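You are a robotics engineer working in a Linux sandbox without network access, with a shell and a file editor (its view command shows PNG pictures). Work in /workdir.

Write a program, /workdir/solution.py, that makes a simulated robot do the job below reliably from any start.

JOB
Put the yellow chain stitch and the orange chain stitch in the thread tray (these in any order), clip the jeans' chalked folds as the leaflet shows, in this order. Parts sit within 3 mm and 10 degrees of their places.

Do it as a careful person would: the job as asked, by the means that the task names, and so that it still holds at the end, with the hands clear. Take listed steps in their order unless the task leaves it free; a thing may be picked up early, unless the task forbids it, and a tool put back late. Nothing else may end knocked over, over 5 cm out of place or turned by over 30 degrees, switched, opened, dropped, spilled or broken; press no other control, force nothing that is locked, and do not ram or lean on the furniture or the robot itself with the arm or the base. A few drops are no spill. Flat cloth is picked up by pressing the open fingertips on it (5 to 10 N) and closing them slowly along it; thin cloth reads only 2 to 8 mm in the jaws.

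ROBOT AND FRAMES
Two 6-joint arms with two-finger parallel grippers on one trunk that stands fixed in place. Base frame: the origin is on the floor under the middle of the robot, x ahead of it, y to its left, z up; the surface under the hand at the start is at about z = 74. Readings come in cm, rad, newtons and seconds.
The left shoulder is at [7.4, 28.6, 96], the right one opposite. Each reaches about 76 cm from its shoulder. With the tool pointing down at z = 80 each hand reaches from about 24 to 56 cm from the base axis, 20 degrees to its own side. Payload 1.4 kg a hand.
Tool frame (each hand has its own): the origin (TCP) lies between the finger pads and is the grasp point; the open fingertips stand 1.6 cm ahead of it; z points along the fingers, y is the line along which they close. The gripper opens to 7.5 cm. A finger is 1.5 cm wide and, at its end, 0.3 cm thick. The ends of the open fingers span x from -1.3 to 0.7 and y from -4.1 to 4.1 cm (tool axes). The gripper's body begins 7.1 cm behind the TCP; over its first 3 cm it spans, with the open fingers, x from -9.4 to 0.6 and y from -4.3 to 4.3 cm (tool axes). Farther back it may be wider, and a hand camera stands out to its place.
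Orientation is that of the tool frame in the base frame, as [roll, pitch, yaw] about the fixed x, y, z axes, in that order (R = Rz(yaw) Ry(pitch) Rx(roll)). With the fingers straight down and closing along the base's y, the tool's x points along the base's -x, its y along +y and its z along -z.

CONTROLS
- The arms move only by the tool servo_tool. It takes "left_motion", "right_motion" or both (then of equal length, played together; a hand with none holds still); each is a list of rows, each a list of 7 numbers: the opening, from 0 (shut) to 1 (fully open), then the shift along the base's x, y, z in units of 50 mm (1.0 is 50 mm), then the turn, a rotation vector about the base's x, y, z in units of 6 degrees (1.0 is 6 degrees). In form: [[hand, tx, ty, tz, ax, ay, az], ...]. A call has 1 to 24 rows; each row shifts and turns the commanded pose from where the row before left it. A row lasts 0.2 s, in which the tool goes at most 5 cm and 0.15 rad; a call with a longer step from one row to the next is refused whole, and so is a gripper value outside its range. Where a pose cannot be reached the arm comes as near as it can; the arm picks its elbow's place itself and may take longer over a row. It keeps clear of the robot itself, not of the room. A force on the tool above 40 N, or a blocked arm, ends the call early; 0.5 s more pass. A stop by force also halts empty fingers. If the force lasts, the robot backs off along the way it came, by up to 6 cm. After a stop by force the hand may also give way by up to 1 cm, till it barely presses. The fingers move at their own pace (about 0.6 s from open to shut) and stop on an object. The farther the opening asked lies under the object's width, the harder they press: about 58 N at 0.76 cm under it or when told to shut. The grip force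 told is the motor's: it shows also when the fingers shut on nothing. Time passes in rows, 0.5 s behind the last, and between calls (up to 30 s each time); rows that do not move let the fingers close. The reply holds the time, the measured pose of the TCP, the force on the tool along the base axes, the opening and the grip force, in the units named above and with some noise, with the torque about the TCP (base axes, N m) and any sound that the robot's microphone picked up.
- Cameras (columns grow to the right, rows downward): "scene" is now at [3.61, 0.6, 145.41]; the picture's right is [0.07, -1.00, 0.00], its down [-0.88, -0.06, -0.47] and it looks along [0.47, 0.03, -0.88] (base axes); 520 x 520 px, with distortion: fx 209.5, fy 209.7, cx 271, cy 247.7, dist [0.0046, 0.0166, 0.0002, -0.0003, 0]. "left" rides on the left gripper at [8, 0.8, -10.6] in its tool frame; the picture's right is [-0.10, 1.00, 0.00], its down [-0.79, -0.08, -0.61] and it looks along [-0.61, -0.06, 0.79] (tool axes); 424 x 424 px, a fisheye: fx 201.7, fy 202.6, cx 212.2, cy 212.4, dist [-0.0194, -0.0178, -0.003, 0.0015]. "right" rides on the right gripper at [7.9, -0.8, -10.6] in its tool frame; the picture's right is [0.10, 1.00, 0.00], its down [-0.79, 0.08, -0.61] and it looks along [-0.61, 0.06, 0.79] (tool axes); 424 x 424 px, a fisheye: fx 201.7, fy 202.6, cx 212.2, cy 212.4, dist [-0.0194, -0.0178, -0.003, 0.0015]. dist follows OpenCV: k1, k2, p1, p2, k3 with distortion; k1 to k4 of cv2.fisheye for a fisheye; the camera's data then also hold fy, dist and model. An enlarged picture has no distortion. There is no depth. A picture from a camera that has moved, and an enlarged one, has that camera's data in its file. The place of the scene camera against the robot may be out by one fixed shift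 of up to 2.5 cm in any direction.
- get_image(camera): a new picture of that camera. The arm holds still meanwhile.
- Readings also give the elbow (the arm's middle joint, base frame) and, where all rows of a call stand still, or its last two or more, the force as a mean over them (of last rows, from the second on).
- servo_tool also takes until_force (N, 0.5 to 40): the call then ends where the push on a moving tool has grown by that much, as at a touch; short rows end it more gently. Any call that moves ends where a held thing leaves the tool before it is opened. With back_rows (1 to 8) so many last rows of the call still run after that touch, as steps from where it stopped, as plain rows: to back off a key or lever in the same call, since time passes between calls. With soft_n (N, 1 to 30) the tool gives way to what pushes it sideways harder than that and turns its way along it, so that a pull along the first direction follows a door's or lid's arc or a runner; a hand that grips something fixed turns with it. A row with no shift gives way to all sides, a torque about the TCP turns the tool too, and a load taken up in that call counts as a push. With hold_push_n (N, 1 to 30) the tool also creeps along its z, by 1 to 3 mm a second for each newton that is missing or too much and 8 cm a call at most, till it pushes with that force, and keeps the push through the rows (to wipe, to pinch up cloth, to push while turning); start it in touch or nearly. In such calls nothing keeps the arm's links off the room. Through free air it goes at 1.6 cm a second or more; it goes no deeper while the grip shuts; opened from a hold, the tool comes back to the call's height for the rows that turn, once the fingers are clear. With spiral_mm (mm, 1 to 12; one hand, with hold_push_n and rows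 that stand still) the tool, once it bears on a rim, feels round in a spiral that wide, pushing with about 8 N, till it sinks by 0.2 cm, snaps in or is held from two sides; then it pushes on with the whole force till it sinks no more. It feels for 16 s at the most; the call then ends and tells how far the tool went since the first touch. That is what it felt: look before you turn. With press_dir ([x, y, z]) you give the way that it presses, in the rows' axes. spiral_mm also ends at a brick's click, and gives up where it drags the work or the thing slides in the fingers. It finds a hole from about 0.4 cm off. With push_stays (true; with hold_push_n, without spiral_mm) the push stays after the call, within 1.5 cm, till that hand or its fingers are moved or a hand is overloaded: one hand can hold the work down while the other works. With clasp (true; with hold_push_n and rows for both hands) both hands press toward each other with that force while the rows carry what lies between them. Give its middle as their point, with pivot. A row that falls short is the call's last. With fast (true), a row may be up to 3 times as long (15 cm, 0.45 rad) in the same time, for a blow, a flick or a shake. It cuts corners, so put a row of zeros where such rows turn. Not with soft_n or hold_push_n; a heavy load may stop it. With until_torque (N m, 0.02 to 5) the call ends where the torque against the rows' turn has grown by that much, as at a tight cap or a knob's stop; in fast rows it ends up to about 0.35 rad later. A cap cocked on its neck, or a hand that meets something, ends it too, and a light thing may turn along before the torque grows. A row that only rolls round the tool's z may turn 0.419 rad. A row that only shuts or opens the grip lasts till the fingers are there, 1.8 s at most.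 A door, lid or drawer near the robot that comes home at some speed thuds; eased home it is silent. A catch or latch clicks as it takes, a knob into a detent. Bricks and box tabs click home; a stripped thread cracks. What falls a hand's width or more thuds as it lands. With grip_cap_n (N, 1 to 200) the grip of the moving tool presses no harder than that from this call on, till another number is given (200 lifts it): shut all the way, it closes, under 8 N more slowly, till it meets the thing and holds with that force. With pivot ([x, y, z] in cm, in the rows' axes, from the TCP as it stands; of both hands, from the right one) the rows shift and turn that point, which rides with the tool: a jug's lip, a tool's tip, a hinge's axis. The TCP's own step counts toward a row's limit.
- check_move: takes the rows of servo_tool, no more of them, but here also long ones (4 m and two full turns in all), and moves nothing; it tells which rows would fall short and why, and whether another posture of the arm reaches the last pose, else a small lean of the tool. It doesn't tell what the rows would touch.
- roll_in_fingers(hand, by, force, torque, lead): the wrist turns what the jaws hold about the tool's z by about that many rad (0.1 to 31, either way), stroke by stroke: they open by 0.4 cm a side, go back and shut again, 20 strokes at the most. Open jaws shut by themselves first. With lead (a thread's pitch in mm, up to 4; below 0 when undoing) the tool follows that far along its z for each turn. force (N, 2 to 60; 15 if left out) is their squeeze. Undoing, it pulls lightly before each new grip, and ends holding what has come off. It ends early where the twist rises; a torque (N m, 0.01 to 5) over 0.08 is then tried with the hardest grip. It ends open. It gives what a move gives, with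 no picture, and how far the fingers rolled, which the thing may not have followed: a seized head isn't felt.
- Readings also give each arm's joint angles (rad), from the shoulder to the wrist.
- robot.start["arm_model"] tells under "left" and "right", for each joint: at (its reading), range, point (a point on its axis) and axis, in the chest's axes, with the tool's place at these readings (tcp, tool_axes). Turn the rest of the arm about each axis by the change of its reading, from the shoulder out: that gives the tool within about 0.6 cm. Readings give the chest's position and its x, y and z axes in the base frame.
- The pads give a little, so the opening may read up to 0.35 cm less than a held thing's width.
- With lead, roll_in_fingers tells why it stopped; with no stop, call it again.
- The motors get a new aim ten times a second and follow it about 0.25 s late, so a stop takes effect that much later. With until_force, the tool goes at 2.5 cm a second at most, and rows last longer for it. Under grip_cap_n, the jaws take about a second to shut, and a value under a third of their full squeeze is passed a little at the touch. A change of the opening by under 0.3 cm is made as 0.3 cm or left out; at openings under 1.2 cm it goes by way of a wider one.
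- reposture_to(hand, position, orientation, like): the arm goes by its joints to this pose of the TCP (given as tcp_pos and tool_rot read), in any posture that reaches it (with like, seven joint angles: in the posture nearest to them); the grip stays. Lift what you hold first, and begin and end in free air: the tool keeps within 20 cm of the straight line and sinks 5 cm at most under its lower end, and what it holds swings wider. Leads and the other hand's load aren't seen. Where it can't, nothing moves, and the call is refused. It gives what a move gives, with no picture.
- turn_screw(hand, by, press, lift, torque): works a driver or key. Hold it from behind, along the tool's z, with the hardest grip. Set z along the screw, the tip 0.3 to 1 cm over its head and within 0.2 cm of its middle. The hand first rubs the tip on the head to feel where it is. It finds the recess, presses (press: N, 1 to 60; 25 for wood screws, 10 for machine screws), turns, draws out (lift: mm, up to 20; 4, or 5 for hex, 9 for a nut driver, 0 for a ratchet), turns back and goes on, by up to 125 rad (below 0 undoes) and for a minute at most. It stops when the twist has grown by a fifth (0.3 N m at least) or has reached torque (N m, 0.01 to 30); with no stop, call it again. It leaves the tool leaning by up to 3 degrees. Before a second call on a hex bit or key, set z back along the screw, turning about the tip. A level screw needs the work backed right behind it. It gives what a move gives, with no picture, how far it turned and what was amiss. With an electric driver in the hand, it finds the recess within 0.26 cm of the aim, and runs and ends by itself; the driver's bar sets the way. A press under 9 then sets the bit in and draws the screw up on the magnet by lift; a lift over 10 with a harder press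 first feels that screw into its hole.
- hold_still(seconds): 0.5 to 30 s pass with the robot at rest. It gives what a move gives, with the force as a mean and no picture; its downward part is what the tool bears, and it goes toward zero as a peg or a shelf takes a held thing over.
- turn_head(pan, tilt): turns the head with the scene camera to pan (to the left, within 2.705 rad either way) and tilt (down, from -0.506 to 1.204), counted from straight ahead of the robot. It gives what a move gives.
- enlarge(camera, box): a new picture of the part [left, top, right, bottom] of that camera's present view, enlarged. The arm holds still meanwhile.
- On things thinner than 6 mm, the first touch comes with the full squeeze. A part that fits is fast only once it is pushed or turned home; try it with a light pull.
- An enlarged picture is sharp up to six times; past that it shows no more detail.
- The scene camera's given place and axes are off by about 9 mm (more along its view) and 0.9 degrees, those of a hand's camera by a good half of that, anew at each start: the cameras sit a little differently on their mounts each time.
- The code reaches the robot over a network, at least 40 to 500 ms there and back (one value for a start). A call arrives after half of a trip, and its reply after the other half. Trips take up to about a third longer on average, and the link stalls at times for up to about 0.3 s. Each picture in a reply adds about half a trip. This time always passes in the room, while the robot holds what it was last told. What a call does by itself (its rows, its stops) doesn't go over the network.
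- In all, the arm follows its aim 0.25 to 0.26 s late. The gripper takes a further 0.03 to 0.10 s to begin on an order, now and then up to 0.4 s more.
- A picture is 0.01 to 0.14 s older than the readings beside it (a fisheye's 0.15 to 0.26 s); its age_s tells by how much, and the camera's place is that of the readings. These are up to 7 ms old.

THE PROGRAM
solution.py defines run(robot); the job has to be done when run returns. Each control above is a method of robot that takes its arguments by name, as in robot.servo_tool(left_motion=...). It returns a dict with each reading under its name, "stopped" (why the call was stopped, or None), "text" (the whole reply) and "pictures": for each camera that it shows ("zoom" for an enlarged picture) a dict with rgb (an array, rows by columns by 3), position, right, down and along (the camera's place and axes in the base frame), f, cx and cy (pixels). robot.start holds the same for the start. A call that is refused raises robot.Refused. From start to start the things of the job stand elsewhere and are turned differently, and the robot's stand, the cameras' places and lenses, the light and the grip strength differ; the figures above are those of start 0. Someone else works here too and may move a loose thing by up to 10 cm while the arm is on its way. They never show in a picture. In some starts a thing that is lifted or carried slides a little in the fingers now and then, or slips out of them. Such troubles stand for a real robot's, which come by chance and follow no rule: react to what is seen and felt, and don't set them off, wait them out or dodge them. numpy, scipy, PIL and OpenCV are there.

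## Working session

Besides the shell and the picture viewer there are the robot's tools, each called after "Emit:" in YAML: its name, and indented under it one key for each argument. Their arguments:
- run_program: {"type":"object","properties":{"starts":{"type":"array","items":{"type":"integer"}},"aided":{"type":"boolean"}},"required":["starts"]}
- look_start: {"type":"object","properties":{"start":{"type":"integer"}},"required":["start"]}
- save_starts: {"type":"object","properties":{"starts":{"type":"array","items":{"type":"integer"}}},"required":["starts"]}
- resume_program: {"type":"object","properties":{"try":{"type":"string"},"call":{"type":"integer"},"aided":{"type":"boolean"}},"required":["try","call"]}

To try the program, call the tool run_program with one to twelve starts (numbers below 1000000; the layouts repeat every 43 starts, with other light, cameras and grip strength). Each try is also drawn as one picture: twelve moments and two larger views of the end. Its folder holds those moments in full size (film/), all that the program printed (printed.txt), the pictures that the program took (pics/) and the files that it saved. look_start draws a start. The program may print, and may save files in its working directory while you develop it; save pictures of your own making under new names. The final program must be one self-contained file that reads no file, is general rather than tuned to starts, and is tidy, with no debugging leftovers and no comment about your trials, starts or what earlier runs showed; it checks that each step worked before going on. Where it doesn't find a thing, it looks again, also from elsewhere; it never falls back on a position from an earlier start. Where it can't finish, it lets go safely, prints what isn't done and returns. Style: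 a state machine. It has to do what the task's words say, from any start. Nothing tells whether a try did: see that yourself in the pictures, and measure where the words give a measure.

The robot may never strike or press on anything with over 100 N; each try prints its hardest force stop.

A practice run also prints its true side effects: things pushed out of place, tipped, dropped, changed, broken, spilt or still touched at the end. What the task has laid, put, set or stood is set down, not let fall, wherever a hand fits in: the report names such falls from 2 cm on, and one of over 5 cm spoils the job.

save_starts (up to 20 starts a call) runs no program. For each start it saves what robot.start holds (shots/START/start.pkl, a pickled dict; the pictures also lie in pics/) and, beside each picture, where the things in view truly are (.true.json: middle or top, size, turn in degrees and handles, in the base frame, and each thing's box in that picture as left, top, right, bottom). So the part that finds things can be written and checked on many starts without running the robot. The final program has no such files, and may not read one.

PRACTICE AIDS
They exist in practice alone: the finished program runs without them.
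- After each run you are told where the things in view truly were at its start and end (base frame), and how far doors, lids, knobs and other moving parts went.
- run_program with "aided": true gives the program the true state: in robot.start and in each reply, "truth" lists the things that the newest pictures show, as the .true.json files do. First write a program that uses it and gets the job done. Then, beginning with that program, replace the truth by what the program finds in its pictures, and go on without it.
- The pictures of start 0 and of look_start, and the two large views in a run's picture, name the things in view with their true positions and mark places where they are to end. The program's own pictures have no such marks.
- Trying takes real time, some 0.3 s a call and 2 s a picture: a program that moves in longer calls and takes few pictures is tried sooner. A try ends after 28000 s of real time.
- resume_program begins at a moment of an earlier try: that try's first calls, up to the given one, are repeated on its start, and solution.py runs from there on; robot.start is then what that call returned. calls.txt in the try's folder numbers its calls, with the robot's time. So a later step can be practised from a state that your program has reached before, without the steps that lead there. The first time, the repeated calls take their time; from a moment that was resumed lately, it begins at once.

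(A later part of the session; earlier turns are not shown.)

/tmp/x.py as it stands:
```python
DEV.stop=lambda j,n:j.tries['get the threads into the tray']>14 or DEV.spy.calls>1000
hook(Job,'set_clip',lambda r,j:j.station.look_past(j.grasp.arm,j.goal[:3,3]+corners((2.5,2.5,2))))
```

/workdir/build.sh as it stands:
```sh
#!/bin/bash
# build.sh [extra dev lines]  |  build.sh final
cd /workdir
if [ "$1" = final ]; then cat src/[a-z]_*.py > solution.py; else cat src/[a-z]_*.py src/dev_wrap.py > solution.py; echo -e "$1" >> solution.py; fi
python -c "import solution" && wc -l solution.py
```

```bash
cd /workdir && cat src/e_clips.py src/f_threads.py src/g_plan.py
```

```text
# ---------------------------------------------------------------- finding clips

STANDING = np.eye(3)
LYING = turn([(0, np.pi / 2, 0)])[0] @ turn([(0, 0, 0), (0, 0, np.pi / 2)])        # narrow or wide face up
TINTS = {'red': ((1.0, -1.5, 0.5), 0.6, 0.25), 'green': ((-0.7, 1.0, -0.3), 0.33, 0.09)}   # see tinted()
SLIDE = np.diag([0.25, 0.25, 0, 0, 0, 0.25])[[0, 1, 5]]                            # motions on level ground
ANY_WAY = np.diag([0.5, 0.5, 0.5, 0.25, 0.25, 0.25])
PLACES = lattice(np.arange(-26, 26, 0.4), np.arange(-62, 46, 0.4))                 # where a clip may be,
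PLACES = PLACES[(PLACES[:, 0] < 19) | (PLACES[:, 1] < -24)]                        # short of the leaflet's drawings


class Clip:
    """A clip's colour and the pose of its middle: x along the slot, z from the jaws to the top."""

    def __init__(self, colour, pose, match=1.0):
        self.colour, self.size, self.pose, self.match = colour, CLIP_SIZE[colour], pose, match

    @property
    def position(self):
        return self.pose[:3, 3]

    def corners(self, margin=0.0):
        return apply(self.pose, corners(self.size / 2 + margin))


def at_rest(colour, rotations, places, terrain):
    """Poses of clips turned by rotations that rest on the ground at places (x, y)."""
    height = terrain.height(terrain.ground, places) + np.abs(rotations[..., 2, :]) @ CLIP_SIZE[colour] / 2
    return rigid(rotations, np.stack(np.broadcast_arrays(places[..., 0], places[..., 1], height), -1))


def clip_surface(colour, spacing):
    """Points on a clip, their normals, and their areas: negative on the steel spring, zero on the slot."""
    size, points, normals, areas = CLIP_SIZE[colour], [], [], []
    counts = np.round(size / spacing).astype(int)
    for axis, side in itertools.product(range(3), (-1, 1)):
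        face = lattice(*[[side / 2] if k == axis else (np.arange(n) + 0.5) / n - 0.5 for k, n in enumerate(counts)]) * size
        x, y, above_jaws = (face + (0, 0, size[2] / 2 - JAW_LENGTH[colour])).T
        plastic = np.where((np.abs(x) < 0.25) & (np.abs(above_jaws - 0.5) < 0.5), -1.0, 1.0)
        points.append(face)
        normals.append(np.tile(np.eye(3)[axis] * side, (len(face), 1)))
        slot = np.where(above_jaws > 0, 0, np.where(above_jaws > 0.3 - JAW_LENGTH[colour], 0.24, 0.36))      # half its width
        areas.append(plastic * (np.abs(y) >= slot) * size.prod() / size[axis] / len(face))
    return np.vstack(points), np.vstack(normals), np.concatenate(areas)


def tinted(view, colour):
    """An image that is 1 on this colour, -1 elsewhere, and 0 where it is too dark to tell."""
    weights, threshold, threshold_in_glare = TINTS[colour]
    rgb = cv2.GaussianBlur(view.rgb, (0, 0), 0.9)
    tint = np.log(rgb + 3) @ weights / np.interp(rgb[..., 1], (170, 255), (threshold, threshold_in_glare))
    return np.float32(np.clip(2.5 * (tint - 1), -1, 1) * np.clip(rgb.max(2) / 12 - 1, 0, 1))


class ClipFinder:
    """Fits clips of one colour to located views. The pixels of the other known clips count for nothing."""

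    def __init__(self, views, colour, terrain, others=()):
        self.views, self.colour, self.terrain = views, colour, terrain
        self.evidence = [tinted(view, colour) * view.clear * (tinted(view, other) <= 0)
                         for view in views for other in TINTS if other != colour]
        for clip in others:
            self.explain(clip)

    def explain(self, clip):
        if clip.colour == self.colour:
            for view, evidence in zip(self.views, self.evidence):
                if view.shows(clip.corners()).any():
                    view.paint(evidence, clip.corners(0.08), 0.0)

    def scorer(self, spacing, near, solid=True):
        """A function that rates clip poses by the area of matching pixels that they cover, less the others.

        What the terrain hides of a clip at the pose near is left out, unless solid is false.
        """
        points, normals, areas = clip_surface(self.colour, spacing)
        layers = []
        for view, evidence in zip(self.views, self.evidence):
            hidden = self.terrain.hides(apply(near, points), view.pose[:3, 3]) if solid else False
            blur = np.clip(0.35 * spacing * view.pixels_per_cm(near[:3, 3]), 0.3, 8)
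            layers.append((view, cv2.GaussianBlur(evidence, (0, 0), blur),
                           areas * ~np.bool_(hidden) * length(view.pose[:3, 3] - near[:3, 3]) ** 2))

        def score(poses, best_case=False):
            total = 0
            for view, evidence, weights in layers:
                cameras = inverse(poses) @ view.pose
                rays = cameras[..., None, :3, 3] - points
                values = sample(evidence, view.project(points, cameras))
                values = np.abs(values) * np.sign(weights) if best_case else values
                total = total + (values * np.maximum(dot(rays, normals), 0) / dot(rays, rays) ** 1.5) @ weights
            return total
        return score

    def refine(self, pose, motions, solid=True):
        """The best pose that these motions (rows of six, as for nudge) reach from pose, and its score."""
        score = self.scorer(0.17, pose, solid)
        step = search(lambda trials: 20 * score(nudge(pose, trials @ motions)), np.ones(len(motions)), len(motions) * 30)
        pose = nudge(pose, step @ motions)
        return score(pose), Clip(self.colour, pose, score(pose) / max(score(pose, best_case=True), 1.5))

    def best(self, places):
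        """The clip that fits best around the places (x, y), standing, lying or leaning. None if there is none."""
        ground = np.c_[places, self.terrain.height(self.terrain.ground, places)]
        votes = sum(np.maximum(*(sample(evidence, view.project(ground + UP * height)) for height in (0.6, 2.8)))
                    for view, evidence in zip(self.views, self.evidence))
        places = places[np.argsort(-votes)[:min(400, (votes > 0.5).sum())]]
        if not len(places):
            return None
        yaws = turn(np.radians(np.arange(0, 180, 22.5))[:, None] * UP)
        rough = self.scorer(0.5, rigid(position=(*np.median(places, 0), MAT_Z)), solid=False)
        seeds = [at_rest(self.colour, yaws @ rotation, places[:, None], self.terrain).reshape(-1, 4, 4)
                 for rotation in (STANDING, LYING[0])]
        scores = [rough(poses) for poses in seeds]
        fits = []
        for poses, score in zip(seeds, scores):
            if score.max() >= 0.6 * np.max(scores):
                pose = poses[score.argmax()]
                flips = turn([(0, 0, 0), (0, 0, np.pi)][:1 if pose[2, 2] > 0.5 else 2])
                rolls = turn([(0, 0, 0), (0, 0, np.pi / 2)])
                for flip, roll in itertools.product(flips, rolls):
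                    fits.append(self.refine(at_rest(self.colour, flip @ pose[:3, :3] @ roll, pose[:2, 3], self.terrain), SLIDE))
        if not fits:
            return None
        score, clip = max(fits, key=lambda fit: fit[0] * abs(fit[1].match))
        if clip.match < 0.85 and length(np.ptp([view.pose[:3, 3] for view in self.views], axis=0)) > 8:
            free_score, free = max((self.refine(fit.pose, ANY_WAY) for _, fit in fits),
                                   key=lambda fit: fit[0])
            if free.match > clip.match + 0.08 and free_score > score:
                clip = free
        return clip if clip.match > 0.45 else None

    def all(self, places, most):
        clips = []
        while len(clips) < most and (clip := self.best(places)):
            clips.append(clip)
            self.explain(clip)
        return clips


def squared_up(held):
    """A clip's pose in the tool frame once the closing fingers have centred it and laid its faces flat."""
    normal = held[:3, np.abs(held[1, :3]).argmax()]
    return nudge(held, np.r_[0, -held[1, 3], 0, np.cross(normal * np.sign(normal[1]), (0, 1, 0))])


def refit_held(views, tool, clip, terrain, others):
    """Fit a held clip anew on what sticks out from the fingers. It can slide and swivel between their pads."""
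    shaded = apply(tool, corners((0.9, 1.0, 0.9)) + (0, 0, 0.3))
    finder = ClipFinder([view.without([shaded]) for view in views], clip.colour, terrain, others)
    x, y, z = tool[:3, :3].T
    swivel = np.r_[np.cross(y, clip.position - apply(tool, [PINCH])[0]), y]
    motions = np.array([np.r_[x, 0, 0, 0], np.r_[z, 0, 0, 0], 0.3 * swivel])
    score, found = finder.refine(clip.pose, 0.2 * motions)
    if found.match < 0.75:
        wide_score, wide = finder.refine(clip.pose, 0.9 * motions)
        if wide_score > score + 0.5:
            return wide
    return found


# ---------------------------------------------------------------- finding threads

def thread_pixels(view, scale):
    """The pixels on thin yellow or orange lines in an enlarged view of about scale pixels a cm."""
    red, _, blue = np.moveaxis(np.log(cv2.GaussianBlur(view.rgb, (0, 0), 0.8) + 12), -1, 0)
    kernel = cv2.getStructuringElement(cv2.MORPH_ELLIPSE, (2 * int(0.2 * scale) + 5,) * 2)
    warmth = cv2.morphologyEx(red - blue, cv2.MORPH_TOPHAT, kernel)
    inside = cv2.erode(view.clear, kernel, borderValue=0) > 0
    for rim in ring(rectangle(*np.add(MAT_HALF, 0.4))):                     # the board's rim is such a line too
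        inside &= view.footprint((along([rim], MAT_Z - 0.4, 2)[0][:, None] + corners((0.6, 0.6, 0.5))).reshape(-1, 3)) == 0
    return np.argwhere((warmth > 0.2) & (warmth > 0.6 * cv2.dilate(warmth, kernel)) & inside)[:, ::-1]


def shows_thread(view, point):
    scale = view.pixels_per_cm(point)
    return (length(thread_pixels(view, scale) - view.project([point])) < 0.7 * scale).sum() > 0.3 * scale


def find_strands(views, terrain):
    """Points on each stretch of thread in enlarged views, taking it to lie draped over the things."""
    drape, points = terrain.drape(), []
    for view in views:
        camera = view.pose[:3, 3]
        hits = view.hit(thread_pixels(view, view.picture['f'] / (camera[2] - MAT_Z)), terrain, drape)
        points.append(hits[camera[2] - hits[:, 2] > 0.62 * length(camera - hits)])           # not seen at a graze
    points = np.vstack(points)
    return link_up(points[~is_trimming(points)])


def is_trimming(points):
    """Which points lie on thin warm-coloured things that are no loose thread: racks and stitching."""
    x, y = np.abs(points[:, 0]), points[:, 1]
    stitched = (x < 1.6) & (y < 11.2) | ((x < 0.9) | (np.abs(x - FOLDS[1][0]) < 1.0)) & (y < 15.2)
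    return stitched | (x > 21) | (y < -20)


def link_up(points, shortest=2.5):
    """The points thinned out and grouped into strands, without the specks."""
    if not len(points):
        return []
    cells = np.unique(np.round(points[:, :2] / STRAND_CELL), axis=0, return_inverse=True)[1].ravel()
    points = np.stack([np.bincount(cells, column) for column in points.T], 1) / np.bincount(cells)[:, None]
    count, labels = connected_components(cdist(points[:, :2], points[:, :2]) < 0.55)
    return [strand for strand in (points[labels == k] for k in range(count)) if length(np.ptp(strand, axis=0)) > shortest]


def in_tray(points, tray):
    return (np.abs(apply(inverse(tray), points)[:, :2]) < np.subtract(TRAY_HALF, 0.3)).all(1)


def from_seam(points):
    """How far points lie from where the chain stitches leave the seam."""
    return cdist(points, lattice((-SEAM_X, SEAM_X), (SEAM_END,), (JEANS_Z,))).min(1)


# ---------------------------------------------------------------- planning grasps

HOVER = 3.5                                       # how far a hand rises straight up from a grasp
JAW_ROOM = 1.4                                    # how much wider than a thing the fingers open
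HALF_TURN = planar((0, 0, np.pi))                 # a clip looks the same after it
Grasp = namedtuple('Grasp', 'arm tool width cost')                     # the cost is infinite if there is no way


def effort(arm, tools, opening, terrain, steepest=62, lowest=0.03, margin=0.25):
    """How awkward these tool poses are for the arm; infinite where it cannot take them."""
    shape, tools = tools.shape[:-2], tools.reshape(-1, 4, 4)
    tilt = np.degrees(np.arccos(np.clip(-tools[:, 2, 2], -1, 1)))
    cost = np.where((tilt < steepest) & (np.abs(tools[:, 2, 1]) < 0.4), (np.maximum(tilt - 15, 0) / 28) ** 2, np.inf)
    points = arm.hull(opening)
    fingers, body = points[points[:, 2] > -3], points[points[:, 2] <= -3]
    for room, least, weight in ((lambda poses: terrain.clearance(poses, fingers, margin), lowest, 0),
                                (lambda poses: terrain.clearance(poses, body, 0.75), 0.5, 0.6),
                                (arm.slack, 0.3, 0.7),
                                (lambda poses: arm.slack(raised(poses, HOVER)), 0.0, 0)):
        live = np.isfinite(cost)
        if live.any():
            spare = room(tools[live]) - least
            cost[live] += np.where(spare > 0, weight / (np.abs(spare) + 0.5), np.inf)
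    live = np.isfinite(cost)
    cost[live] += 0.8 * (terrain.clearance(tools[live], fingers, 0.75) < lowest)
    return cost.reshape(shape)


def thread_grasp(arm, points, wanted, terrain):
    """The best way to pinch a thread at one of the wanted points: near an end, off the ground if it can be.

    The longer part of the thread had best leave the fingers on the side away from the camera.
    """
    tools, costs = [], []
    options = lattice(np.arange(-45, 46, 15), np.arange(0, 46, 7.5))
    for point in points[wanted]:
        distances = length(points - point)
        around = points[distances < 1.2, :2]
        course = np.linalg.eigh((around - around.mean(0)).T @ (around - around.mean(0)))[1][:, 1]
        longer_side = points[distances < 3].mean(0) - point
        height = point[2] - terrain.height(terrain.ground, point)
        for x, y in (course, -course):
            rotations = pointing(np.degrees(np.arctan2(y, x)) + options[:, 0], options[:, 1])
            poses = rigid(rotations, point - rotations @ PINCH)
            tips = apply(poses, [(FINGER_FRONT, 0, 1.6), (-0.25, 0, 1.6)])[..., 2].min(1)
            tools.append(raised(poses, np.maximum(0, point[2] - height + 0.05 - tips)))
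            costs.append(4 * abs(length(longer_side) - 0.8) - 7 * min(height, 1.0) + (options[:, 0] / 35) ** 2
                         + options[:, 1] / 12 * (height < 0.5) + 6 * (dot(longer_side[:2], np.array([x, y])) < 0))
    tools = np.concatenate(tools)
    costs = np.concatenate(costs) + effort(arm, tools, THREAD_OPENING, terrain, lowest=-0.05, margin=-0.25)
    return Grasp(arm, tools[costs.argmin()], 0.0, costs.min())


class Planner:
    """Finds grasps that take a clip to its goal, by way of rests on the flat of the jeans where needed.

    A rest lets the other hand take over, or the same hand take a new grip to stand a lying clip up.
    """
    TRANSFER = 1.5                                # cost of one more pick and place
    SPOTS = ((-11, -13), (-6, -13), (6, -13), (11, -13), (-11, -6), (-5, -5), (5, -5), (11, -6),
             (-11.5, 1), (11.5, 1), (-4.5, 1), (4.5, 1))

    def __init__(self, arms, clip, goal, terrain):
        self.arms, self.terrain, self.size = arms, terrain, clip.size
        self.goals = np.array([goal, goal @ HALF_TURN])
        self.grips, self.widths, self.penalties = self.list_grips()
        yaws = turn(np.radians(np.arange(0, 360, 30))[:, None] * UP)
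        rotations = (yaws[:, None] @ [STANDING, *LYING, *(LYING @ HALF_TURN[:3, :3])]).reshape(-1, 3, 3)
        rests = at_rest(clip.colour, rotations, np.array(self.SPOTS)[:, None], terrain).reshape(-1, 4, 4)
        self.rests = rests[terrain.clearance(rests, lattice(*np.linspace(-0.5, 0.5, 3) * clip.size[:, None]), 1.0) > -0.1]
        self.onward = None                        # for each rest, the cost of getting from there to the goal
        self.tables = {}

    def list_grips(self):
        """Tool poses in the clip's frame: on its wide faces, on its narrow faces, or end to end."""
        grips, widths, penalties = [], [], []
        for heading, (below_top, pad, penalty) in itertools.product((0, 90, 180, 270), ((1.15, 1.1, 0), (1.0, 1.45, 0.4))):
            rotations = pointing(heading, np.arange(-126, 127, 6))
            grips += list(rigid(rotations, UP * (self.size[2] / 2 - below_top) - rotations @ (0.1, 0, pad)))
            widths += [self.size[int(heading % 180 == 0)]] * len(rotations)
            penalties += [penalty + 0.9 * (heading % 180 > 0)] * len(rotations)
        for roll in (-1, 1):
            rotations = turn(np.radians(np.arange(0, 360, 15))[:, None] * UP) @ turn((roll * np.pi / 2, 0, 0))
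            grips += list(rigid(rotations, -rotations @ (0.1, 0, 1.4)))
            widths += [self.size[2]] * len(rotations)
            penalties += [2.0] * len(rotations)
        return np.array(grips), np.array(widths), np.array(penalties)

    def efforts(self, arm, poses, **limits):
        """A table of the efforts of holding a clip at each of the poses by each of the grips."""
        table = np.empty((len(poses), len(self.grips)))
        for width in np.unique(self.widths):
            chosen = self.widths == width
            table[:, chosen] = effort(arm, poses[:, None] @ self.grips[chosen], width + JAW_ROOM, self.terrain, **limits)
        return table

    def after(self, arm):
        """For each grip, the cost of all that is left to do once the arm holds the clip by it."""
        cost = self.efforts(arm, self.goals, steepest=40).min(0) * 1.5
        if self.onward is not None:
            cost = np.minimum(cost, (self.tables[arm] + self.onward[:, None]).min(0))
        return cost + self.penalties + self.TRANSFER

    def include_rests(self):
        if self.onward is None:
            self.tables = {arm: self.efforts(arm, self.rests) for arm in self.arms}
            for _ in range(3):
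                self.onward = np.min([(self.tables[arm] + self.after(arm)).min(1) for arm in self.arms], 0)

    def pick(self, pose):
        """The best way to take hold of the clip at pose."""
        options = []
        for arm in self.arms:
            costs = self.efforts(arm, pose[None])[0] + self.after(arm)
            k = costs.argmin()
            options.append(Grasp(arm, pose @ self.grips[k], self.widths[k], costs[k]))
        return min(options, key=lambda grasp: grasp.cost)

    def place(self, arm, held, width):
        """Where best to set down a clip whose pose in the tool frame is held."""
        direct = effort(arm, self.goals @ inverse(held), width + JAW_ROOM, self.terrain, steepest=45) * 1.5
        if direct.min() < 2.5:
            return self.goals[direct.argmin()]
        self.include_rests()
        by_rest = effort(arm, self.rests @ inverse(held), width + JAW_ROOM, self.terrain, 66, -0.2) + self.onward
        costs = np.r_[direct, by_rest]
        return np.concatenate([self.goals, self.rests])[costs.argmin()] if np.isfinite(costs.min()) else None
```

```bash
cd /workdir && cat src/h_station.py src/dev_wrap.py
```

```text
# ---------------------------------------------------------------- the robot, and what it knows of the table

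class Station:
    """Takes and locates pictures, and moves one arm at a time clear of all that is known to be on the table."""
    HEAD_POSES = ((0, 1.05), (0.25, 0.95), (-0.25, 0.95), (0, 1.2))
    TOURS = {'left': (((0, 20), 0, 10, 28), ((0, 18), -60, 10, 24), ((0, 20), 40, 25, 22), ((0, 8), -20, 30, 22),
                      ((0, 16), -90, 15, 20), ((0, 24), 20, 20, 26)),
             'right': (((0, -26), 0, 10, 28), ((0, -30), 60, 10, 24), ((0, -30), -60, 20, 24), ((-3, -20), 30, 30, 22),
                       ((0, -24), -30, 10, 20), ((5, -28), 20, 20, 26))}          # point, heading, tilt, distance
    AHEAD = np.array([43.0, 0.0, 0.0])            # the middle of the area in which the board is sought

    def __init__(self, robot):
        self.robot = robot
        self.arms = self.left, self.right = Arm(robot, 'left'), Arm(robot, 'right')
        self.clips = []                           # the clips that stand or lie somewhere
        self.scene = None                         # the scene camera's whole view
        self.overviews = []                       # its latest enlarged views with no arm in the way
        self.adopt(planar(self.AHEAD))

    def adopt(self, board):
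        """Start afresh from this pose of the board in the robot's base frame."""
        self.tray = planar((0, TRAY_Y, 0))
        self.unlocated = 0                        # hand pictures in a row that could not be located
        for arm in self.arms:
            arm.calibration.reset(board)

    def others(self, clip=None):
        return [other for other in self.clips if other is not clip]

    def terrain(self, without=None):
        return Terrain(self.tray, self.others(without))

    # ---- moving

    def go(self, arm, goal, load=None):
        """Travel to goal with the other arm out of the way. load gives the points of a held thing in the tool frame."""
        self.park(self.right if arm is self.left else self.left)
        self.travel(arm, goal, load)

    def travel(self, arm, goal, load=None):
        terrain, points = self.terrain(), arm.hull(arm.opening)
        points = points if load is None else np.vstack([points, load])
        arm.travel(goal, lambda path: terrain.clearance(path, points, 1.0).min())

    def park(self, *arms):
        for arm in arms:
            if not arm.parked:
                side = 1 if arm is self.left else -1
                self.travel(arm, arm.calibration.true(rigid(pointing(30 * side, 15), (28, 43 * side, 101))))
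                arm.parked = True

    def viewpoint(self, arm, point, heading, tilt, distance):
        """The free tool pose nearest to this heading, tilt and distance that shows point. Also how near it is."""
        options = lattice(np.arange(-120, 121, 10), np.arange(-10, 51, 5), distance + np.array([-2, 0, 3, 7]))
        rotations = pointing(options[:, 0], options[:, 1])
        ahead = arm.calibration.eye()[:3, 3] + options[:, 2:] * (-0.26, 0, 0.966)
        poses = rigid(rotations, point - (rotations @ ahead[..., None])[..., 0])
        free = (arm.slack(poses) > 0.8) & (self.terrain().clearance(poses, arm.hull(arm.opening), 1.0) > 1.5)
        cost = (((options - (heading, tilt, distance)) / (20, 10, 3)) ** 2).sum(1) + 1e3 * ~free
        return poses[cost.argmin()], cost.min()

    def visit(self, arm, point, heading, tilt, distance):
        """Bring a hand's camera to a viewpoint; the other hand stands in where this one cannot get near."""
        options = {hand: self.viewpoint(hand, point, heading, tilt, distance) for hand in self.arms}
        arm = min(options, key=lambda hand: options[hand][1] + 25 * (hand is not arm))
        self.go(arm, options[arm][0])
        return arm

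    # ---- seeing

    def enlarge(self, camera, view, points):
        """An enlarged view of the part of view that shows the points."""
        pixels, size = view.project(points), len(view.rgb)
        half = np.clip(np.ptp(pixels, axis=0).max() / 2, size / 12, size * 0.4)
        middle = np.clip((pixels.max(0) + pixels.min(0)) / 2, half, size - half)
        while view.fisheye and length(np.abs(middle - size / 2) + half) > 0.55 * size:       # stay within the lens's circle
            middle, half = middle + 0.02 * (size / 2 - middle), max(0.98 * half, size / 12)
        reply = self.robot.enlarge(camera=camera, box=[int(edge) for edge in (*(middle - half), *(middle + half))])
        return View(reply['pictures']['zoom'], view.pose)

    def locate(self, views, spread, clips):
        """Fit the views' common pose to the board's lines, trying the grid's neighbouring squares if need be."""
        guess = views[0].pose
        bare = [view.without([clip.corners(0.3) for clip in clips]) for view in views]

        def starts():
            if spread[:3].max() + 20 * spread[3:].max() < 0.9:
                yield guess, spread
            for wide in (spread * 1.2, np.maximum(2 * spread, np.repeat([1.5, 0.03], 3))):
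                step, _ = search_outlines(bare[0], (MAT_OUTLINE, JEANS_OUTLINE), lambda trials: nudge(guess, trials), wide)
                yield nudge(guess, step), wide
            for x, y in ((0, 1), (0, -1), (1, 0), (-1, 0)):
                yield planar((x * GRID_PITCH[0], y * GRID_PITCH[1], 0)) @ nudge(guess, step), wide

        for pose, prior in starts():
            for view in bare:
                view.pose = pose
            fix = fit_lines(bare, prior, self.tray)
            if fix.good:
                for view in views:
                    view.pose = fix.pose
                return fix
        return None

    def look(self, arm, *regions, held=None):
        """The hand's whole view and enlarged views of the regions (point clouds), located; the arm learns from it."""
        arm.rest()
        read, calibration = arm.reading(), arm.calibration
        views = [View(self.robot.get_image(camera=arm.side)['pictures'][arm.side], arm.pose() @ calibration.eye())]
        views += [self.enlarge(arm.side, views[0], points) for points in regions]
        for view in views:
            view.hide_hand(arm.width(), calibration.eye())
        fix = self.locate(views, calibration.uncertainty(read), self.clips + ([held] if held else []))
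        self.unlocated = 0 if fix else self.unlocated + 1
        if fix:
            calibration.learn(read, fix)
        return views

    def look_past(self, arm, points):
        """An enlarged scene view of the points in which whatever the arm hides does not count."""
        return self.enlarge('scene', self.scene, points).without(arm.bodies())

    def overview(self):
        """Park both arms, and take enlarged scene views of the clips' side, the jeans and the tray's side."""
        self.park(*self.arms)
        self.overviews = [self.enlarge('scene', self.scene, lattice((-20, 20), ys, (76,)))
                          for ys in ((-60, -16), (-22, 18), (12, 52))]
        self.find_tray(self.overviews[-1])

    def find_board(self, attempt):
        """Find the board with the scene camera, and locate that camera on it. Tells whether that worked."""
        self.park(*self.arms)
        pan, tilt = self.HEAD_POSES[attempt % len(self.HEAD_POSES)]
        self.robot.turn_head(pan=pan, tilt=tilt)
        picture = self.robot.get_image(camera='scene')['pictures']['scene']
        camera = reported_pose(picture)
        table = self.enlarge('scene', View(picture, camera), lattice((20, 70), (-60, 50), (MAT_Z,)))
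        place, contrast = search_outlines(table, (MAT_OUTLINE, JEANS_OUTLINE),
                                          lambda trials: inverse(planar(trials + self.AHEAD)) @ camera, np.array([10, 12, 0.1]))
        self.adopt(planar(place + self.AHEAD))
        self.scene = View(picture, inverse(planar(place + self.AHEAD)) @ camera)
        if contrast < 0.25:
            return False
        table.pose = self.scene.pose
        self.overview()
        fix = self.locate([table, *self.overviews], np.repeat([1.5, 0.02], 3), [])
        if fix:
            self.scene.pose = fix.pose
        return bool(fix)

    def find_tray(self, view):
        """Search a view for the tray's outline, and take its place from there if it has been moved."""
        finds = [search_outlines(view, [TRAY_OUTLINE], lambda trials: inverse(self.tray @ planar(trials)) @ view.pose,
                                 np.array(spread)) for spread in ((0.5, 0.5, 0.02), (6, 6, 0.3))]
        place, contrast = finds[int(finds[1][1] > finds[0][1] + 0.15)]
        if contrast > 0.3 and length(place * (1, 1, 13)) > 1.5:
            self.tray = self.tray @ planar(place)

    def calibrate(self, arm):
        """Look at the board from several sides until the arm's readings can be trusted. Tells whether they can."""
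        calibration, fingers = arm.calibration, []
        arm.opening = FULL_OPENING
        for (x, y), *direction in self.TOURS[arm.side]:
            point = np.array([x, y, MAT_Z])
            self.go(arm, self.viewpoint(arm, point, *direction)[0])
            whole = self.look(arm, point + corners((9, 9, 0)))[0]
            if len(fingers) < 2:
                fingers.append(self.enlarge(arm.side, View(whole.picture, calibration.nominal_eye),
                                            FINGERTIPS + corners((0, 5.5, 0))))
                calibration.tips = find_fingertips(fingers, calibration.nominal_eye, arm.width())
            if len(calibration.sightings) >= 4:
                return True
        return False


# ================= development wrapper
import pickle,builtins,time,traceback
np.set_printoptions(precision=2,suppress=True,linewidth=220)
DEG=np.r_[1,1,1,[57.3]*3]
class DEV: pass
def log(*a): builtins.print(DEV.spy.calls,*a,file=open('log.txt','a'))
class Spy:
    def __init__(s,robot):
        s.r=robot;s.start=robot.start;s.Refused=robot.Refused;s.n=0;s.truth={};s.calls=0;s.t=0;s.seen={};s.note(robot.start)
    def note(s,r):
        if 'truth' in r:
            s.truth=r['truth']
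            for t in r['truth']:
                if 'board' in t['name']: s.B=np.array(t['centre'])*(1,1,0)
    def __getattr__(s,name):
        def f(**k):
            r=getattr(s.r,name)(**k);s.calls+=1;s.t=r.get('time_s',s.t)
            for p in r.get('pictures',{}).values(): p['n']=s.n;s.n+=1
            s.note(r)
            extra=[l for l in r['text'].split('\n') if not l.startswith(('left_','right_','chest','head','time_s','left joints','right joints','stops so far'))]
            if name in('servo_tool','hold_still') and (extra or r['stopped']): log('   !!',r['stopped'],extra)
            return r
        return f
def true_clip(colour,p):
    if not DEV.spy.truth: return ''
    T=[t for t in DEV.spy.truth if colour in t['name'] and 'clip' in t['name']]
    if not T: return ''
    t=min(T,key=lambda t:length(np.array(t['centre'])-DEV.spy.B-p))
    return 'TRUE %s yaw %.0f tilt %.0f'%(np.array(t['centre'])-DEV.spy.B,t['yaw'],t['tilt'])
def desc(c):
    R=c.pose;k='S%.0f/%.0f'%(np.degrees(np.arctan2(R[1,0],R[0,0])),np.degrees(np.arccos(min(R[2,2],1)))) if R[2,2]>.7 else 'L%.0f%s'%(np.degrees(np.arctan2(R[1,2],R[0,2])),'w' if abs(R[2,1])>.7 else 'n')
    return '%s %s %s m%.2f'%(c.colour,c.position,k,c.match)
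def tdesc(T): return '%s h%.0f t%.0f'%(T[:3,3],np.degrees(np.arctan2(-T[1,0],-T[0,0])),np.degrees(np.arcsin(-T[2,0])))
def hook(owner,name,after):
    f=getattr(owner,name) if not isinstance(owner,dict) else owner[name]
    def g(*a,**k):
        r=f(*a,**k);after(r,*a,**k);return r
    if isinstance(owner,dict): owner[name]=g
    else: setattr(owner,name,g)
REC=[]
def record(views,**k):
    st=DEV.job.station
    REC.append(dict(call=DEV.spy.calls,n=[v.picture.get('n') for v in views],pose=views[0].pose,tray=st.tray,truth=DEV.spy.truth,B=getattr(DEV.spy,'B',None),state=DEV.state,clips=[(c.colour,c.pose) for c in st.clips],**k));pickle.dump(REC,open('log.pkl','wb'))
def on_look(views,st,arm,*regions,held=None):
    cal=arm.calibration
    log('  look',arm.side,'pics',[v.picture['n'] for v in views],'OK' if not st.unlocated else 'FAILED','pred',gap(views[0].pose,DEV.guess)*DEG,'tries',DEV.fits)
    record(views,eye=cal.eye(),w=arm.width(),side=arm.side,read=arm.reading(),good=not st.unlocated,guess=DEV.guess,held=DEV.job.held,tool=arm.pose(),cal=(cal.values,cal.stand))
_locate=Station.locate
def locate(self,views,*a):
    DEV.guess=views[0].pose;DEV.fits=0;DEV.fix=_locate(self,views,*a);return DEV.fix
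Station.locate=locate
def on_fit(r,*a): DEV.fits+=1
hook(globals(),'fit_lines',on_fit)
hook(Station,'look',on_look)
hook(Station,'look_past',lambda v,st,arm,p:record([v],bodies=arm.bodies(),held=DEV.job.held,tool=arm.pose(),colour=DEV.job.clip.colour,goal=DEV.job.goal))
hook(Station,'overview',lambda r,st:(log('  overview',[v.picture['n'] for v in st.overviews]),record(st.overviews)))
hook(Station,'find_board',lambda r,st,a:log('  board',r,'tries',getattr(DEV,'fits',0),getattr(DEV.spy,'B',None),'scene at',st.scene.pose[:3,3]))
def on_tray(r,st,v):
    if st.tray is not DEV.tray: log('  tray',(gap(st.tray,np.eye(4))*DEG)[[0,1,5]]);DEV.tray=st.tray
DEV.tray=None
hook(Station,'find_tray',on_tray)
hook(globals(),'find_strands',lambda S,V,t:log('  strands',*['n%d out%d %s..%s'%(len(s),(~in_tray(s,DEV.job.station.tray)).sum(),s.min(0).round(1),s.max(0).round(1)) for s in S]))
hook(ClipFinder,'best',lambda c,f,p:DEV.state=='inspect_clips' and log('  best',len(f.views),c and desc(c),c and true_clip(c.colour,c.position)))
hook(Job,'add_missing',lambda r,j,*a:[log('  unseen',desc(c),true_clip(c.colour,c.position)) for c in j.unseen])
hook(globals(),'refit_held',lambda c,V,tool,clip,*a:log('  held',(inverse(tool)@c.pose)[:3,3],'change',(gap(c.pose,clip.pose)*DEG).round(2),desc(c),true_clip(c.colour,c.position)))
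def on_refine(r,*a,**k): DEV.match=r[1].match;DEV.found=r[1]
hook(ClipFinder,'refine',on_refine)
def on_shift(r,arm,step,*a):
    if DEV.verbose: log('    shift',step,'->',arm.pose()[:3,3],'lead',arm.lead(),'F',arm.readings[arm.side+'_ft_force'],'w',arm.width())
hook(Arm,'shift',on_shift)
hook(Arm,'play',lambda r,arm,c,**k:DEV.leads and len(c)>3 and log('      play',len(c),tdesc(arm.pose()),'lead',arm.lead(),'slack %.1f'%arm.kinematics.slack(np.array(c)).min()))
DEV.leads=False
hook(Arm,'grip',lambda r,arm,o,**k:log('  grip',o,'->',arm.width(),tdesc(arm.pose())))
def on_state(name):
    f=getattr(Job,name)
    def g(self):
        DEV.state=name;t0=time.process_time();log(name,'t=%.0f'%DEV.spy.t)
        try: r=f(self)
        except Exception as e:
            log('  EXC',repr(e))
            if not isinstance(e,(Blocked,Stuck)): log(traceback.format_exc())
            raise
        if name=='reach_clip': log('  hover',desc(DEV.found),true_clip(self.clip.colour,self.clip.position))
        if name in('choose_clip','reach_thread') and self.grasp: log('  grasp',self.grasp.arm.side,tdesc(self.grasp.tool),'w',self.grasp.width,'cost %.1f'%self.grasp.cost,'cpu %.1f'%(time.process_time()-t0))
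        if name=='carry_clip' and self.goal is not None: log('  goal',desc(Clip(self.clip.colour,self.goal)))
        if name=='check_clip': log('  CHECK',desc(DEV.found),'placed',len(self.placed),true_clip(self.clip.colour,self.clip.position))
        if DEV.stop(self,name): return None
        return r
    g.__name__=name;setattr(Job,name,g)
for _n in 'survey find_thread reach_thread pinch_thread pull_thread lift_thread lay_thread find_clips sweep inspect_clips choose_clip reach_clip grip_clip carry_clip feed_clip set_clip release_clip check_clip final_check let_go recover give_up'.split(): on_state(_n)
DEV.verbose=False;DEV.stop=lambda job,name:False;DEV.setup=lambda job:None
def run(robot):
    DEV.spy=Spy(robot);DEV.job=Job(DEV.spy);DEV.setup(DEV.job);DEV.job.run();log('END t=%.0f cpu %.0f'%(DEV.spy.t,time.process_time()))
```

```bash
cd /workdir && cat src/i_job.py
```

```text
# ---------------------------------------------------------------- the job

class Stuck(Exception):
    """A step has been tried too often."""


class Job:
    """The state machine. Each state is a method that returns the next state."""
    THREAD_VIEWS = ((False, (0, 16), -85, 10, 25), (True, (0, -1), -85, 0, 26), (True, (0, 1), 80, 0, 26))
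    SWEEP = ((0, -28), (-10, -38), (10, -38), (-12, -20), (12, -20), (0, -48), (0, -8), (0, 8), (0, 24), (-18, 0))

    def __init__(self, robot):
        self.station = Station(robot)
        self.tries = Counter()
        self.clean_looks = 0                      # views in a row that showed no thread outside the tray
        self.filled_tray = None                   # where the tray was when the threads were seen in it
        self.marks = [(colour, mark) for colour, marks in MARKS.items() for mark in marks]
        self.placed = {}                          # the clips that were seen to sit right, by their mark's number
        self.unseen = []                          # the clips that have not been seen from close by yet
        self.grasp = self.strand = self.clip = self.planner = self.held = self.goal = None
        self.holding = None                       # 'thread' or 'clip' while a hand holds one

    def run(self):
        state = self.survey
        while state:
            try:
                state = state()
            except Blocked:
                state = self.recover
            except (Stuck, self.station.robot.Refused) as trouble:
                state = None if state == self.give_up else self.give_up
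                print('Stopping:', trouble)
        self.report()

    def count(self, what, most):
        """Count one more try of something and return how many went before."""
        if self.tries[what] >= most:
            raise Stuck(f'could not {what}')
        self.tries[what] += 1
        return self.tries[what] - 1

    def threads_done(self):
        return self.filled_tray is self.station.tray

    def report(self):
        if not self.threads_done():
            print('Not done: the chain stitches are not both in the thread tray.')
        for number, (colour, mark) in enumerate(self.marks):
            if number not in self.placed:
                print(f'Not done: no {colour} clip sits right at the mark at x = {mark[0]:.1f}, y = {mark[1]:.1f} cm.')

    # ---- getting started

    def survey(self):
        """Find the board with the scene camera, and calibrate both arms on it."""
        station = self.station
        station.clips, self.placed, self.unseen = [], {}, []
        if not station.find_board(self.count('find the board', 8)):
            return self.survey
        if not all(station.calibrate(arm) for arm in (station.right, station.left)):
            return self.survey
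        return self.find_thread

    # ---- the threads

    def find_thread(self):
        """Look over the seam's end, the tray and their surroundings. Thread outside the tray is to be taken next."""
        station = self.station
        self.count('get the threads into the tray', 40)
        if station.unlocated > 3:
            return self.survey
        at_tray, (x, y), *direction = self.THREAD_VIEWS[self.clean_looks]
        middle = apply(station.tray if at_tray else np.eye(4), [(x, y, MAT_Z)])[0]
        arm = station.visit(station.left, middle, *direction)
        whole, *views = station.look(arm, *(middle + corners((9, 9, 0)) + (x, 0, 0) for x in (-7.5, 7.5)))
        station.find_tray(whole)
        strands = find_strands([view.without([clip.corners(0.3) for clip in station.clips]) for view in views],
                               station.terrain())
        stray = [strand for strand in strands if (~in_tray(strand, station.tray)).sum() > 1]
        if stray:
            self.strand, self.clean_looks = min(stray, key=lambda strand: from_seam(strand).min()), 0
            return self.reach_thread
        self.clean_looks = (self.clean_looks + 1) % len(self.THREAD_VIEWS)
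        if self.clean_looks:
            return self.find_thread
        self.filled_tray = station.tray
        return self.find_clips

    def is_sewn(self):
        return from_seam(self.strand).min() < 3.5

    def reach_thread(self):
        """Hover over the thread and make sure that it is still there."""
        station, strand, arm = self.station, self.strand, self.station.left
        wanted = from_seam(strand) > from_seam(strand).max() - 3 if self.is_sewn() else ~in_tray(strand, station.tray)
        self.grasp = thread_grasp(arm, strand, wanted, station.terrain())
        if not np.isfinite(self.grasp.cost):
            self.count('reach a thread', 4)
            return self.find_thread
        arm.opening = THREAD_OPENING
        station.go(arm, raised(self.grasp.tool, HOVER))
        pinch = strand[length(strand - apply(self.grasp.tool, [PINCH])).argmin()]
        view = station.look(arm, pinch + corners((3, 3, 0)))[1]
        return self.pinch_thread if shows_thread(view, pinch) else self.find_thread

    def pinch_thread(self):
        arm, tool = self.grasp.arm, self.grasp.tool
        arm.glide(tool, pace=0.7)
        arm.settle(tool)
        if self.station.terrain().clearance(tool, FINGERTIPS, 0) < 0.3:
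            arm.shift(-0.6 * UP)                  # the fingertips must bear on the ground to get under a thread
        arm.grip(0, grip_cap_n=200)
        self.holding = 'thread'
        return self.pull_thread if self.is_sewn() else self.lift_thread

    def pull_thread(self):
        """Draw the thread out along its seam."""
        arm, tool = self.grasp.arm, self.grasp.tool
        end = np.array([0, SEAM_END + THREAD_LENGTH + 2.3, 80.5])
        start = np.r_[tool[:2, 3], end[2]]
        heading = np.degrees(np.arctan2(-tool[1, 0], -tool[0, 0]))
        arm.glide(rigid(tool[:3, :3], start + 2 * (end - start) / length(end - start)), arm.leaning(end, heading), pace=0.8)
        return self.lift_thread

    def laying_path(self):
        """Tool poses from high over one end of the tray to low over the other, with the thread trailing behind."""
        arm, tool, tray = self.grasp.arm, self.grasp.tool, self.station.tray
        near = self.strand[length(self.strand - tool[:3, 3]) < 5]
        side = -np.sign(dot(near.mean(0) - apply(tool, [PINCH])[0], tool[:3, 0] * (1, 1, 0)))
        lane = self.tries['lay the threads'] % 2
        profile = ((5.5, 102), (5.5, 96), (1.5, 88), (-4, 81), (-8.5, 78.2), (-8.5, TRAY_FLOOR + 2))
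        return [arm.leaning(point, np.degrees(np.arctan2(tray[1, 0], tray[0, 0])))
                for point in apply(tray, [(side * x, lane, z) for x, z in profile])]

    def lift_thread(self):
        """Lift the thread until it hangs still over the tray, and make sure that the tray is still there."""
        station, arm, tray = self.station, self.grasp.arm, self.station.tray
        self.count('lay the threads', 16)
        top = self.laying_path()[0]
        arm.glide(raised(arm.pose(), min(6, top[2, 3] - arm.pose()[2, 3])), top, pace=1.2)
        arm.rest(4.0)
        station.find_tray(station.look(arm)[0])
        return self.lay_thread if station.tray is tray else self.lift_thread

    def lay_thread(self):
        arm, path = self.grasp.arm, self.laying_path()
        arm.glide(*path[1:], pace=0.7)
        arm.grip(THREAD_OPENING + 1)
        self.holding = None
        arm.glide(raised(path[-1], 6))
        return self.find_thread

    # ---- finding the clips

    def next_mark(self):
        return next((number for number in range(len(self.marks)) if number not in self.placed), None)

    def seat(self, number):
        """The pose of a clip that sits right at a mark."""
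        colour, (x, y) = self.marks[number]
        return rigid(turn(UP * np.pi / 2), (x, y, JEANS_Z + CLIP_SIZE[colour][2] / 2))

    def loose(self, colour):
        return [clip for clip in self.station.clips if clip.colour == colour and clip not in self.placed.values()]

    def finder(self, views, clip):
        return ClipFinder(views, clip.colour, self.station.terrain(), self.station.others(clip))

    def forget(self, clip):
        self.station.clips = self.station.others(clip)
        self.unseen = [other for other in self.unseen if other is not clip]
        self.placed = {number: other for number, other in self.placed.items() if other is not clip}

    def add_missing(self, views):
        """Search the views for as many clips as are not accounted for."""
        station = self.station
        for colour, marks in MARKS.items():
            missing = len(marks) - sum(clip.colour == colour for clip in station.clips)
            found = ClipFinder(views, colour, station.terrain(), station.clips).all(PLACES, missing) if missing else []
            station.clips += found
            self.unseen += found

    def find_clips(self):
        """Bring the list of clips up to date from the scene camera."""
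        station = self.station
        self.count('find the clips', 40)
        station.overview()
        for clip in list(station.clips):
            if self.finder(station.overviews, clip).refine(clip.pose, SLIDE * 0.3)[1].match < 0.5:
                self.forget(clip)
        self.add_missing(station.overviews)
        return self.inspect_clips

    def sweep(self):
        """Search one more part of the table for a missing clip, with a hand's camera."""
        station = self.station
        attempt = self.count('find a missing clip', 2 * len(self.SWEEP))
        point = np.array([*self.SWEEP[attempt % len(self.SWEEP)], MAT_Z])
        arm = station.visit(station.right if point[1] < 5 else station.left, point, (-20, 40)[attempt >= len(self.SWEEP)], 15, 28)
        self.add_missing(station.look(arm, point + corners((13, 13, 0)))[1:])
        return self.inspect_clips

    def inspect_clips(self):
        """Look from close by at the clips that were only seen from afar."""
        station = self.station
        if not self.unseen:
            return self.choose_clip
        self.count('inspect the clips', 60)
        group = sorted(self.unseen, key=lambda clip: length(clip.position - self.unseen[0].position))[:2]
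        group = [clip for clip in group if length(clip.position - group[0].position) < 7]
        middle = np.mean([clip.position for clip in group], 0)
        arm = station.visit(station.right if middle[1] < 5 else station.left, middle, 30, 15, 20)
        views = station.look(arm, *(clip.position + corners((3.5, 3.5, 1)) for clip in group))
        for clip, view in zip(group, views[1:]):
            places = clip.position[:2] + lattice(*[np.linspace(-2, 2, 11)] * 2)
            found = self.finder([view], clip).best(places)
            if found and length(found.position - clip.position) > 0.3 or found and found.match < 0.85:
                both = self.finder([view, *station.overviews], clip).best(places)
                found = both if both and both.match > 0.75 else found
            if found:
                clip.pose = found.pose
                self.unseen.remove(clip)
            else:
                self.forget(clip)
        return self.inspect_clips

    # ---- placing a clip

    def choose_clip(self):
        """Choose the clip for the next mark, and the hand and grip to take it with."""
        station, number = self.station, self.next_mark()
        if station.unlocated > 5:
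            return self.survey
        if not self.threads_done():
            return self.find_thread
        if number is None:
            return self.final_check
        seat, clips = self.seat(number), self.loose(self.marks[number][0])
        if not clips:
            return self.sweep if self.count('look for a missing clip', 60) % 3 else self.find_clips
        self.count(f'clip mark {number + 1}', 12)
        in_the_way = [clip for clip in clips if length((clip.position - seat[:3, 3])[:2]) < 2.5]
        planners = {clip: Planner(station.arms, clip, seat, station.terrain(clip))
                    for clip in in_the_way or ([self.clip] if self.clip in clips else clips)}
        grasps = {clip: planner.pick(clip.pose) for clip, planner in planners.items()}
        if min(grasp.cost for grasp in grasps.values()) > 6:
            for clip, planner in planners.items():
                planner.include_rests()
                grasps[clip] = planner.pick(clip.pose)
        self.clip = min(grasps, key=lambda clip: grasps[clip].cost)
        self.grasp, self.planner = grasps[self.clip], planners[self.clip]
        if np.isfinite(self.grasp.cost):
            return self.reach_clip
        for clip in planners:
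            self.forget(clip)
        return self.find_clips

    def reach_clip(self):
        """Hover over the clip and make sure that it is still there."""
        station, clip, (arm, tool, width, _) = self.station, self.clip, self.grasp
        arm.opening = width + JAW_ROOM
        station.go(arm, raised(tool, HOVER))
        view = station.look(arm, clip.position + corners((3, 3, 1)))[1]
        found = self.finder([view], clip).refine(clip.pose, SLIDE)[1]
        step = gap(found.pose, clip.pose)
        if found.match < 0.55 or length(step[3:]) > 0.3:
            self.forget(clip)
            return self.find_clips
        if length(step[:3]) > 0.3:
            self.grasp, clip.pose = self.grasp._replace(tool=found.pose @ inverse(clip.pose) @ tool), found.pose
        return self.grip_clip

    def grip_clip(self):
        """Close the fingers on the clip, and check by their width that they hold it as planned."""
        clip, (arm, tool, width, _) = self.clip, self.grasp
        arm.glide(raised(tool, HOVER), tool, pace=0.8)
        arm.settle(tool)
        arm.grip(0, grip_cap_n=30)
        self.forget(clip)
        held, felt, other_width = inverse(arm.pose()) @ clip.pose, arm.width() + PAD_GIVE, clip.size[:2].sum() - width
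        if width < 2 and abs(felt - width) > abs(felt - other_width) + 0.06:
            held, width = held @ planar((0, 0, np.pi / 2)), other_width
        if abs(felt - width) > 0.28:
            return self.let_go
        self.held, self.grasp, self.holding = squared_up(held), self.grasp._replace(width=width), 'clip'
        return self.carry_clip

    def load(self):
        return apply(self.held, corners(self.clip.size / 2))

    def carry_clip(self):
        """Carry the clip to just over its mark, or over a rest on the way there."""
        arm = self.grasp.arm
        self.count(f'carry a clip to mark {self.next_mark() + 1}', 20)
        self.goal = self.planner.place(arm, self.held, self.grasp.width)
        if self.goal is None:
            return self.let_go
        sunk = -self.station.terrain().clearance(self.goal, lattice(*np.linspace(-0.5, 0.5, 3) * self.clip.size[:, None]), 0.25)
        self.station.go(arm, raised(self.goal @ inverse(self.held), 0.6 + max(sunk, 0.4)), self.load())
        return self.feed_clip

    def sight_load(self):
        """See exactly where the hand is and how the clip sits in it. Tells whether it sits about as it did."""
        station, arm, clip = self.station, self.grasp.arm, self.clip
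        clip.pose = arm.pose() @ self.held
        region = clip.position + corners((2.5, 2.5, 2))
        views = [station.look(arm, region, held=clip)[1], station.look_past(arm, region)]
        if not self.has_clip():
            raise Blocked('the clip has left the fingers')
        clip.pose = arm.pose() @ self.held
        found = refit_held(views, arm.pose(), clip, station.terrain(), station.clips)
        self.held, slip = inverse(arm.pose()) @ found.pose, gap(found.pose, clip.pose)
        return length(slip[:3]) < 0.7 and length(slip[3:]) < 0.2

    def has_clip(self):
        return self.holding == 'clip' and self.grasp.arm.width() > 0.6

    def lower(self, height):
        """Bring the clip down to height over its goal. Tells whether it got there, rather than being held up."""
        arm, tool = self.grasp.arm, raised(self.goal @ inverse(self.held), height)
        foot = apply(inverse(tool), [(*self.goal[:2, 3], JEANS_Z + height)])[0]
        if length(arm.miss(tool, foot)[:2]) > 0.25 or length(gap(tool, arm.pose())[3:]) > 0.05:
            arm.settle(raised(tool, -arm.miss(tool, foot)[2]), foot)
        for _ in range(10):
            x, y, z = arm.miss(tool, foot)
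            if z > -0.12 or arm.lead()[2] < -1.0:
                break
            arm.shift(np.array([0.8 * x, 0.8 * y, max(z, -0.6 if height else -0.35)]))
        return z > -0.4

    def feed_clip(self):
        """Lower the clip until its jaws are over the fold."""
        if self.sight_load() and self.lower(0.6):
            return self.set_clip
        self.grasp.arm.glide(raised(self.grasp.arm.pose(), 2))
        return self.carry_clip

    def at_mark(self):
        return length(self.goal[:3, 3] - self.seat(self.next_mark())[:3, 3]) < 0.5

    def set_clip(self):
        """Aim once more and set the clip down. At a mark it is pressed home."""
        arm = self.grasp.arm
        if not self.sight_load():
            return self.carry_clip
        self.lower(0)
        for _ in range(4 if self.at_mark() else 1):
            if arm.lead()[2] > -0.8:
                arm.shift(-UP * (0.9 if self.at_mark() else 0.3))
        arm.shift(-0.7 * arm.lead()[2] * UP)
        return self.release_clip

    def release_clip(self):
        arm, clip = self.grasp.arm, self.clip
        arm.grip(self.grasp.width + JAW_ROOM)
        self.holding, clip.pose = None, self.goal
        self.station.clips.append(clip)
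        arm.glide(raised(arm.pose(), HOVER + 1), pace=0.8)
        return self.check_clip

    def sits_right(self, pose, number, tolerance):
        seat = self.seat(number)
        error = min((gap(pose, place) for place in (seat, seat @ HALF_TURN)), key=lambda step: length(step[3:]))
        return (np.abs(error[:3]) < (0.3, tolerance, 0.3)).all() and length(error[3:]) < 0.13

    def check_clip(self):
        """See the clip with the hand's camera and the scene's. It counts as placed only if it sits right at its mark."""
        station, clip, number = self.station, self.clip, self.next_mark()
        views = station.look(self.grasp.arm, clip.position + corners((2.5, 2.5, 2)))[1:]
        station.overview()
        found = self.finder(views + station.overviews, clip).refine(clip.pose, ANY_WAY * 0.3)[1]
        if found.match < 0.7:
            self.forget(clip)
            return self.find_clips
        clip.pose = found.pose
        if self.sits_right(clip.pose, number, 0.15 if self.tries[f'clip mark {number + 1}'] < 5 else 0.24):
            self.placed[number] = clip
        return self.choose_clip

    # ---- ending, and getting out of trouble

    def final_check(self):
        """With the hands clear, see that all is still in its place."""
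        station = self.station
        station.overview()
        for number, clip in list(self.placed.items()):
            found = self.finder(station.overviews, clip).refine(clip.pose, SLIDE[1:2])[1]
            if found.match < 0.55 or not self.sits_right(found.pose, number, 0.28):
                self.forget(clip)
        return None if self.next_mark() is None and self.threads_done() else self.find_clips

    def put_down(self):
        """Lower whatever the hand holds onto what lies under it, open the fingers and rise."""
        arm = self.grasp.arm
        if self.holding == 'thread' or self.has_clip():
            points = np.vstack([arm.hull(arm.width() + JAW_ROOM), *([self.load()] if self.has_clip() else [])])
            arm.glide(raised(arm.pose(), min(0, 0.1 - self.station.terrain().clearance(arm.pose(), points, 0))))
        if arm.opening == 0:
            arm.grip(min(arm.width() + JAW_ROOM, FULL_OPENING))
        self.holding = None
        arm.glide(raised(arm.pose(), HOVER + 1))

    def let_go(self):
        self.put_down()
        return self.find_clips if self.threads_done() else self.find_thread

    def recover(self):
        """After a move that was stopped, or a load that was lost: get clear, then go on or look afresh."""
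        self.count('move freely', 20)
        if self.has_clip():
            self.grasp.arm.glide(raised(self.grasp.arm.pose(), 2))
            return self.carry_clip
        if self.holding == 'thread':
            return self.lift_thread
        return self.let_go if self.grasp and not self.grasp.arm.parked else self.survey

    def give_up(self):
        try:
            if self.holding:
                self.put_down()
            self.station.park(*self.station.arms)
        except Blocked:
            print('A hand could not be moved clear.')


def run(robot):
    Job(robot).run()
```

```bash
cd /workdir && ./build.sh "$(cat /tmp/x.py)"
```

```text
1789 solution.py
```

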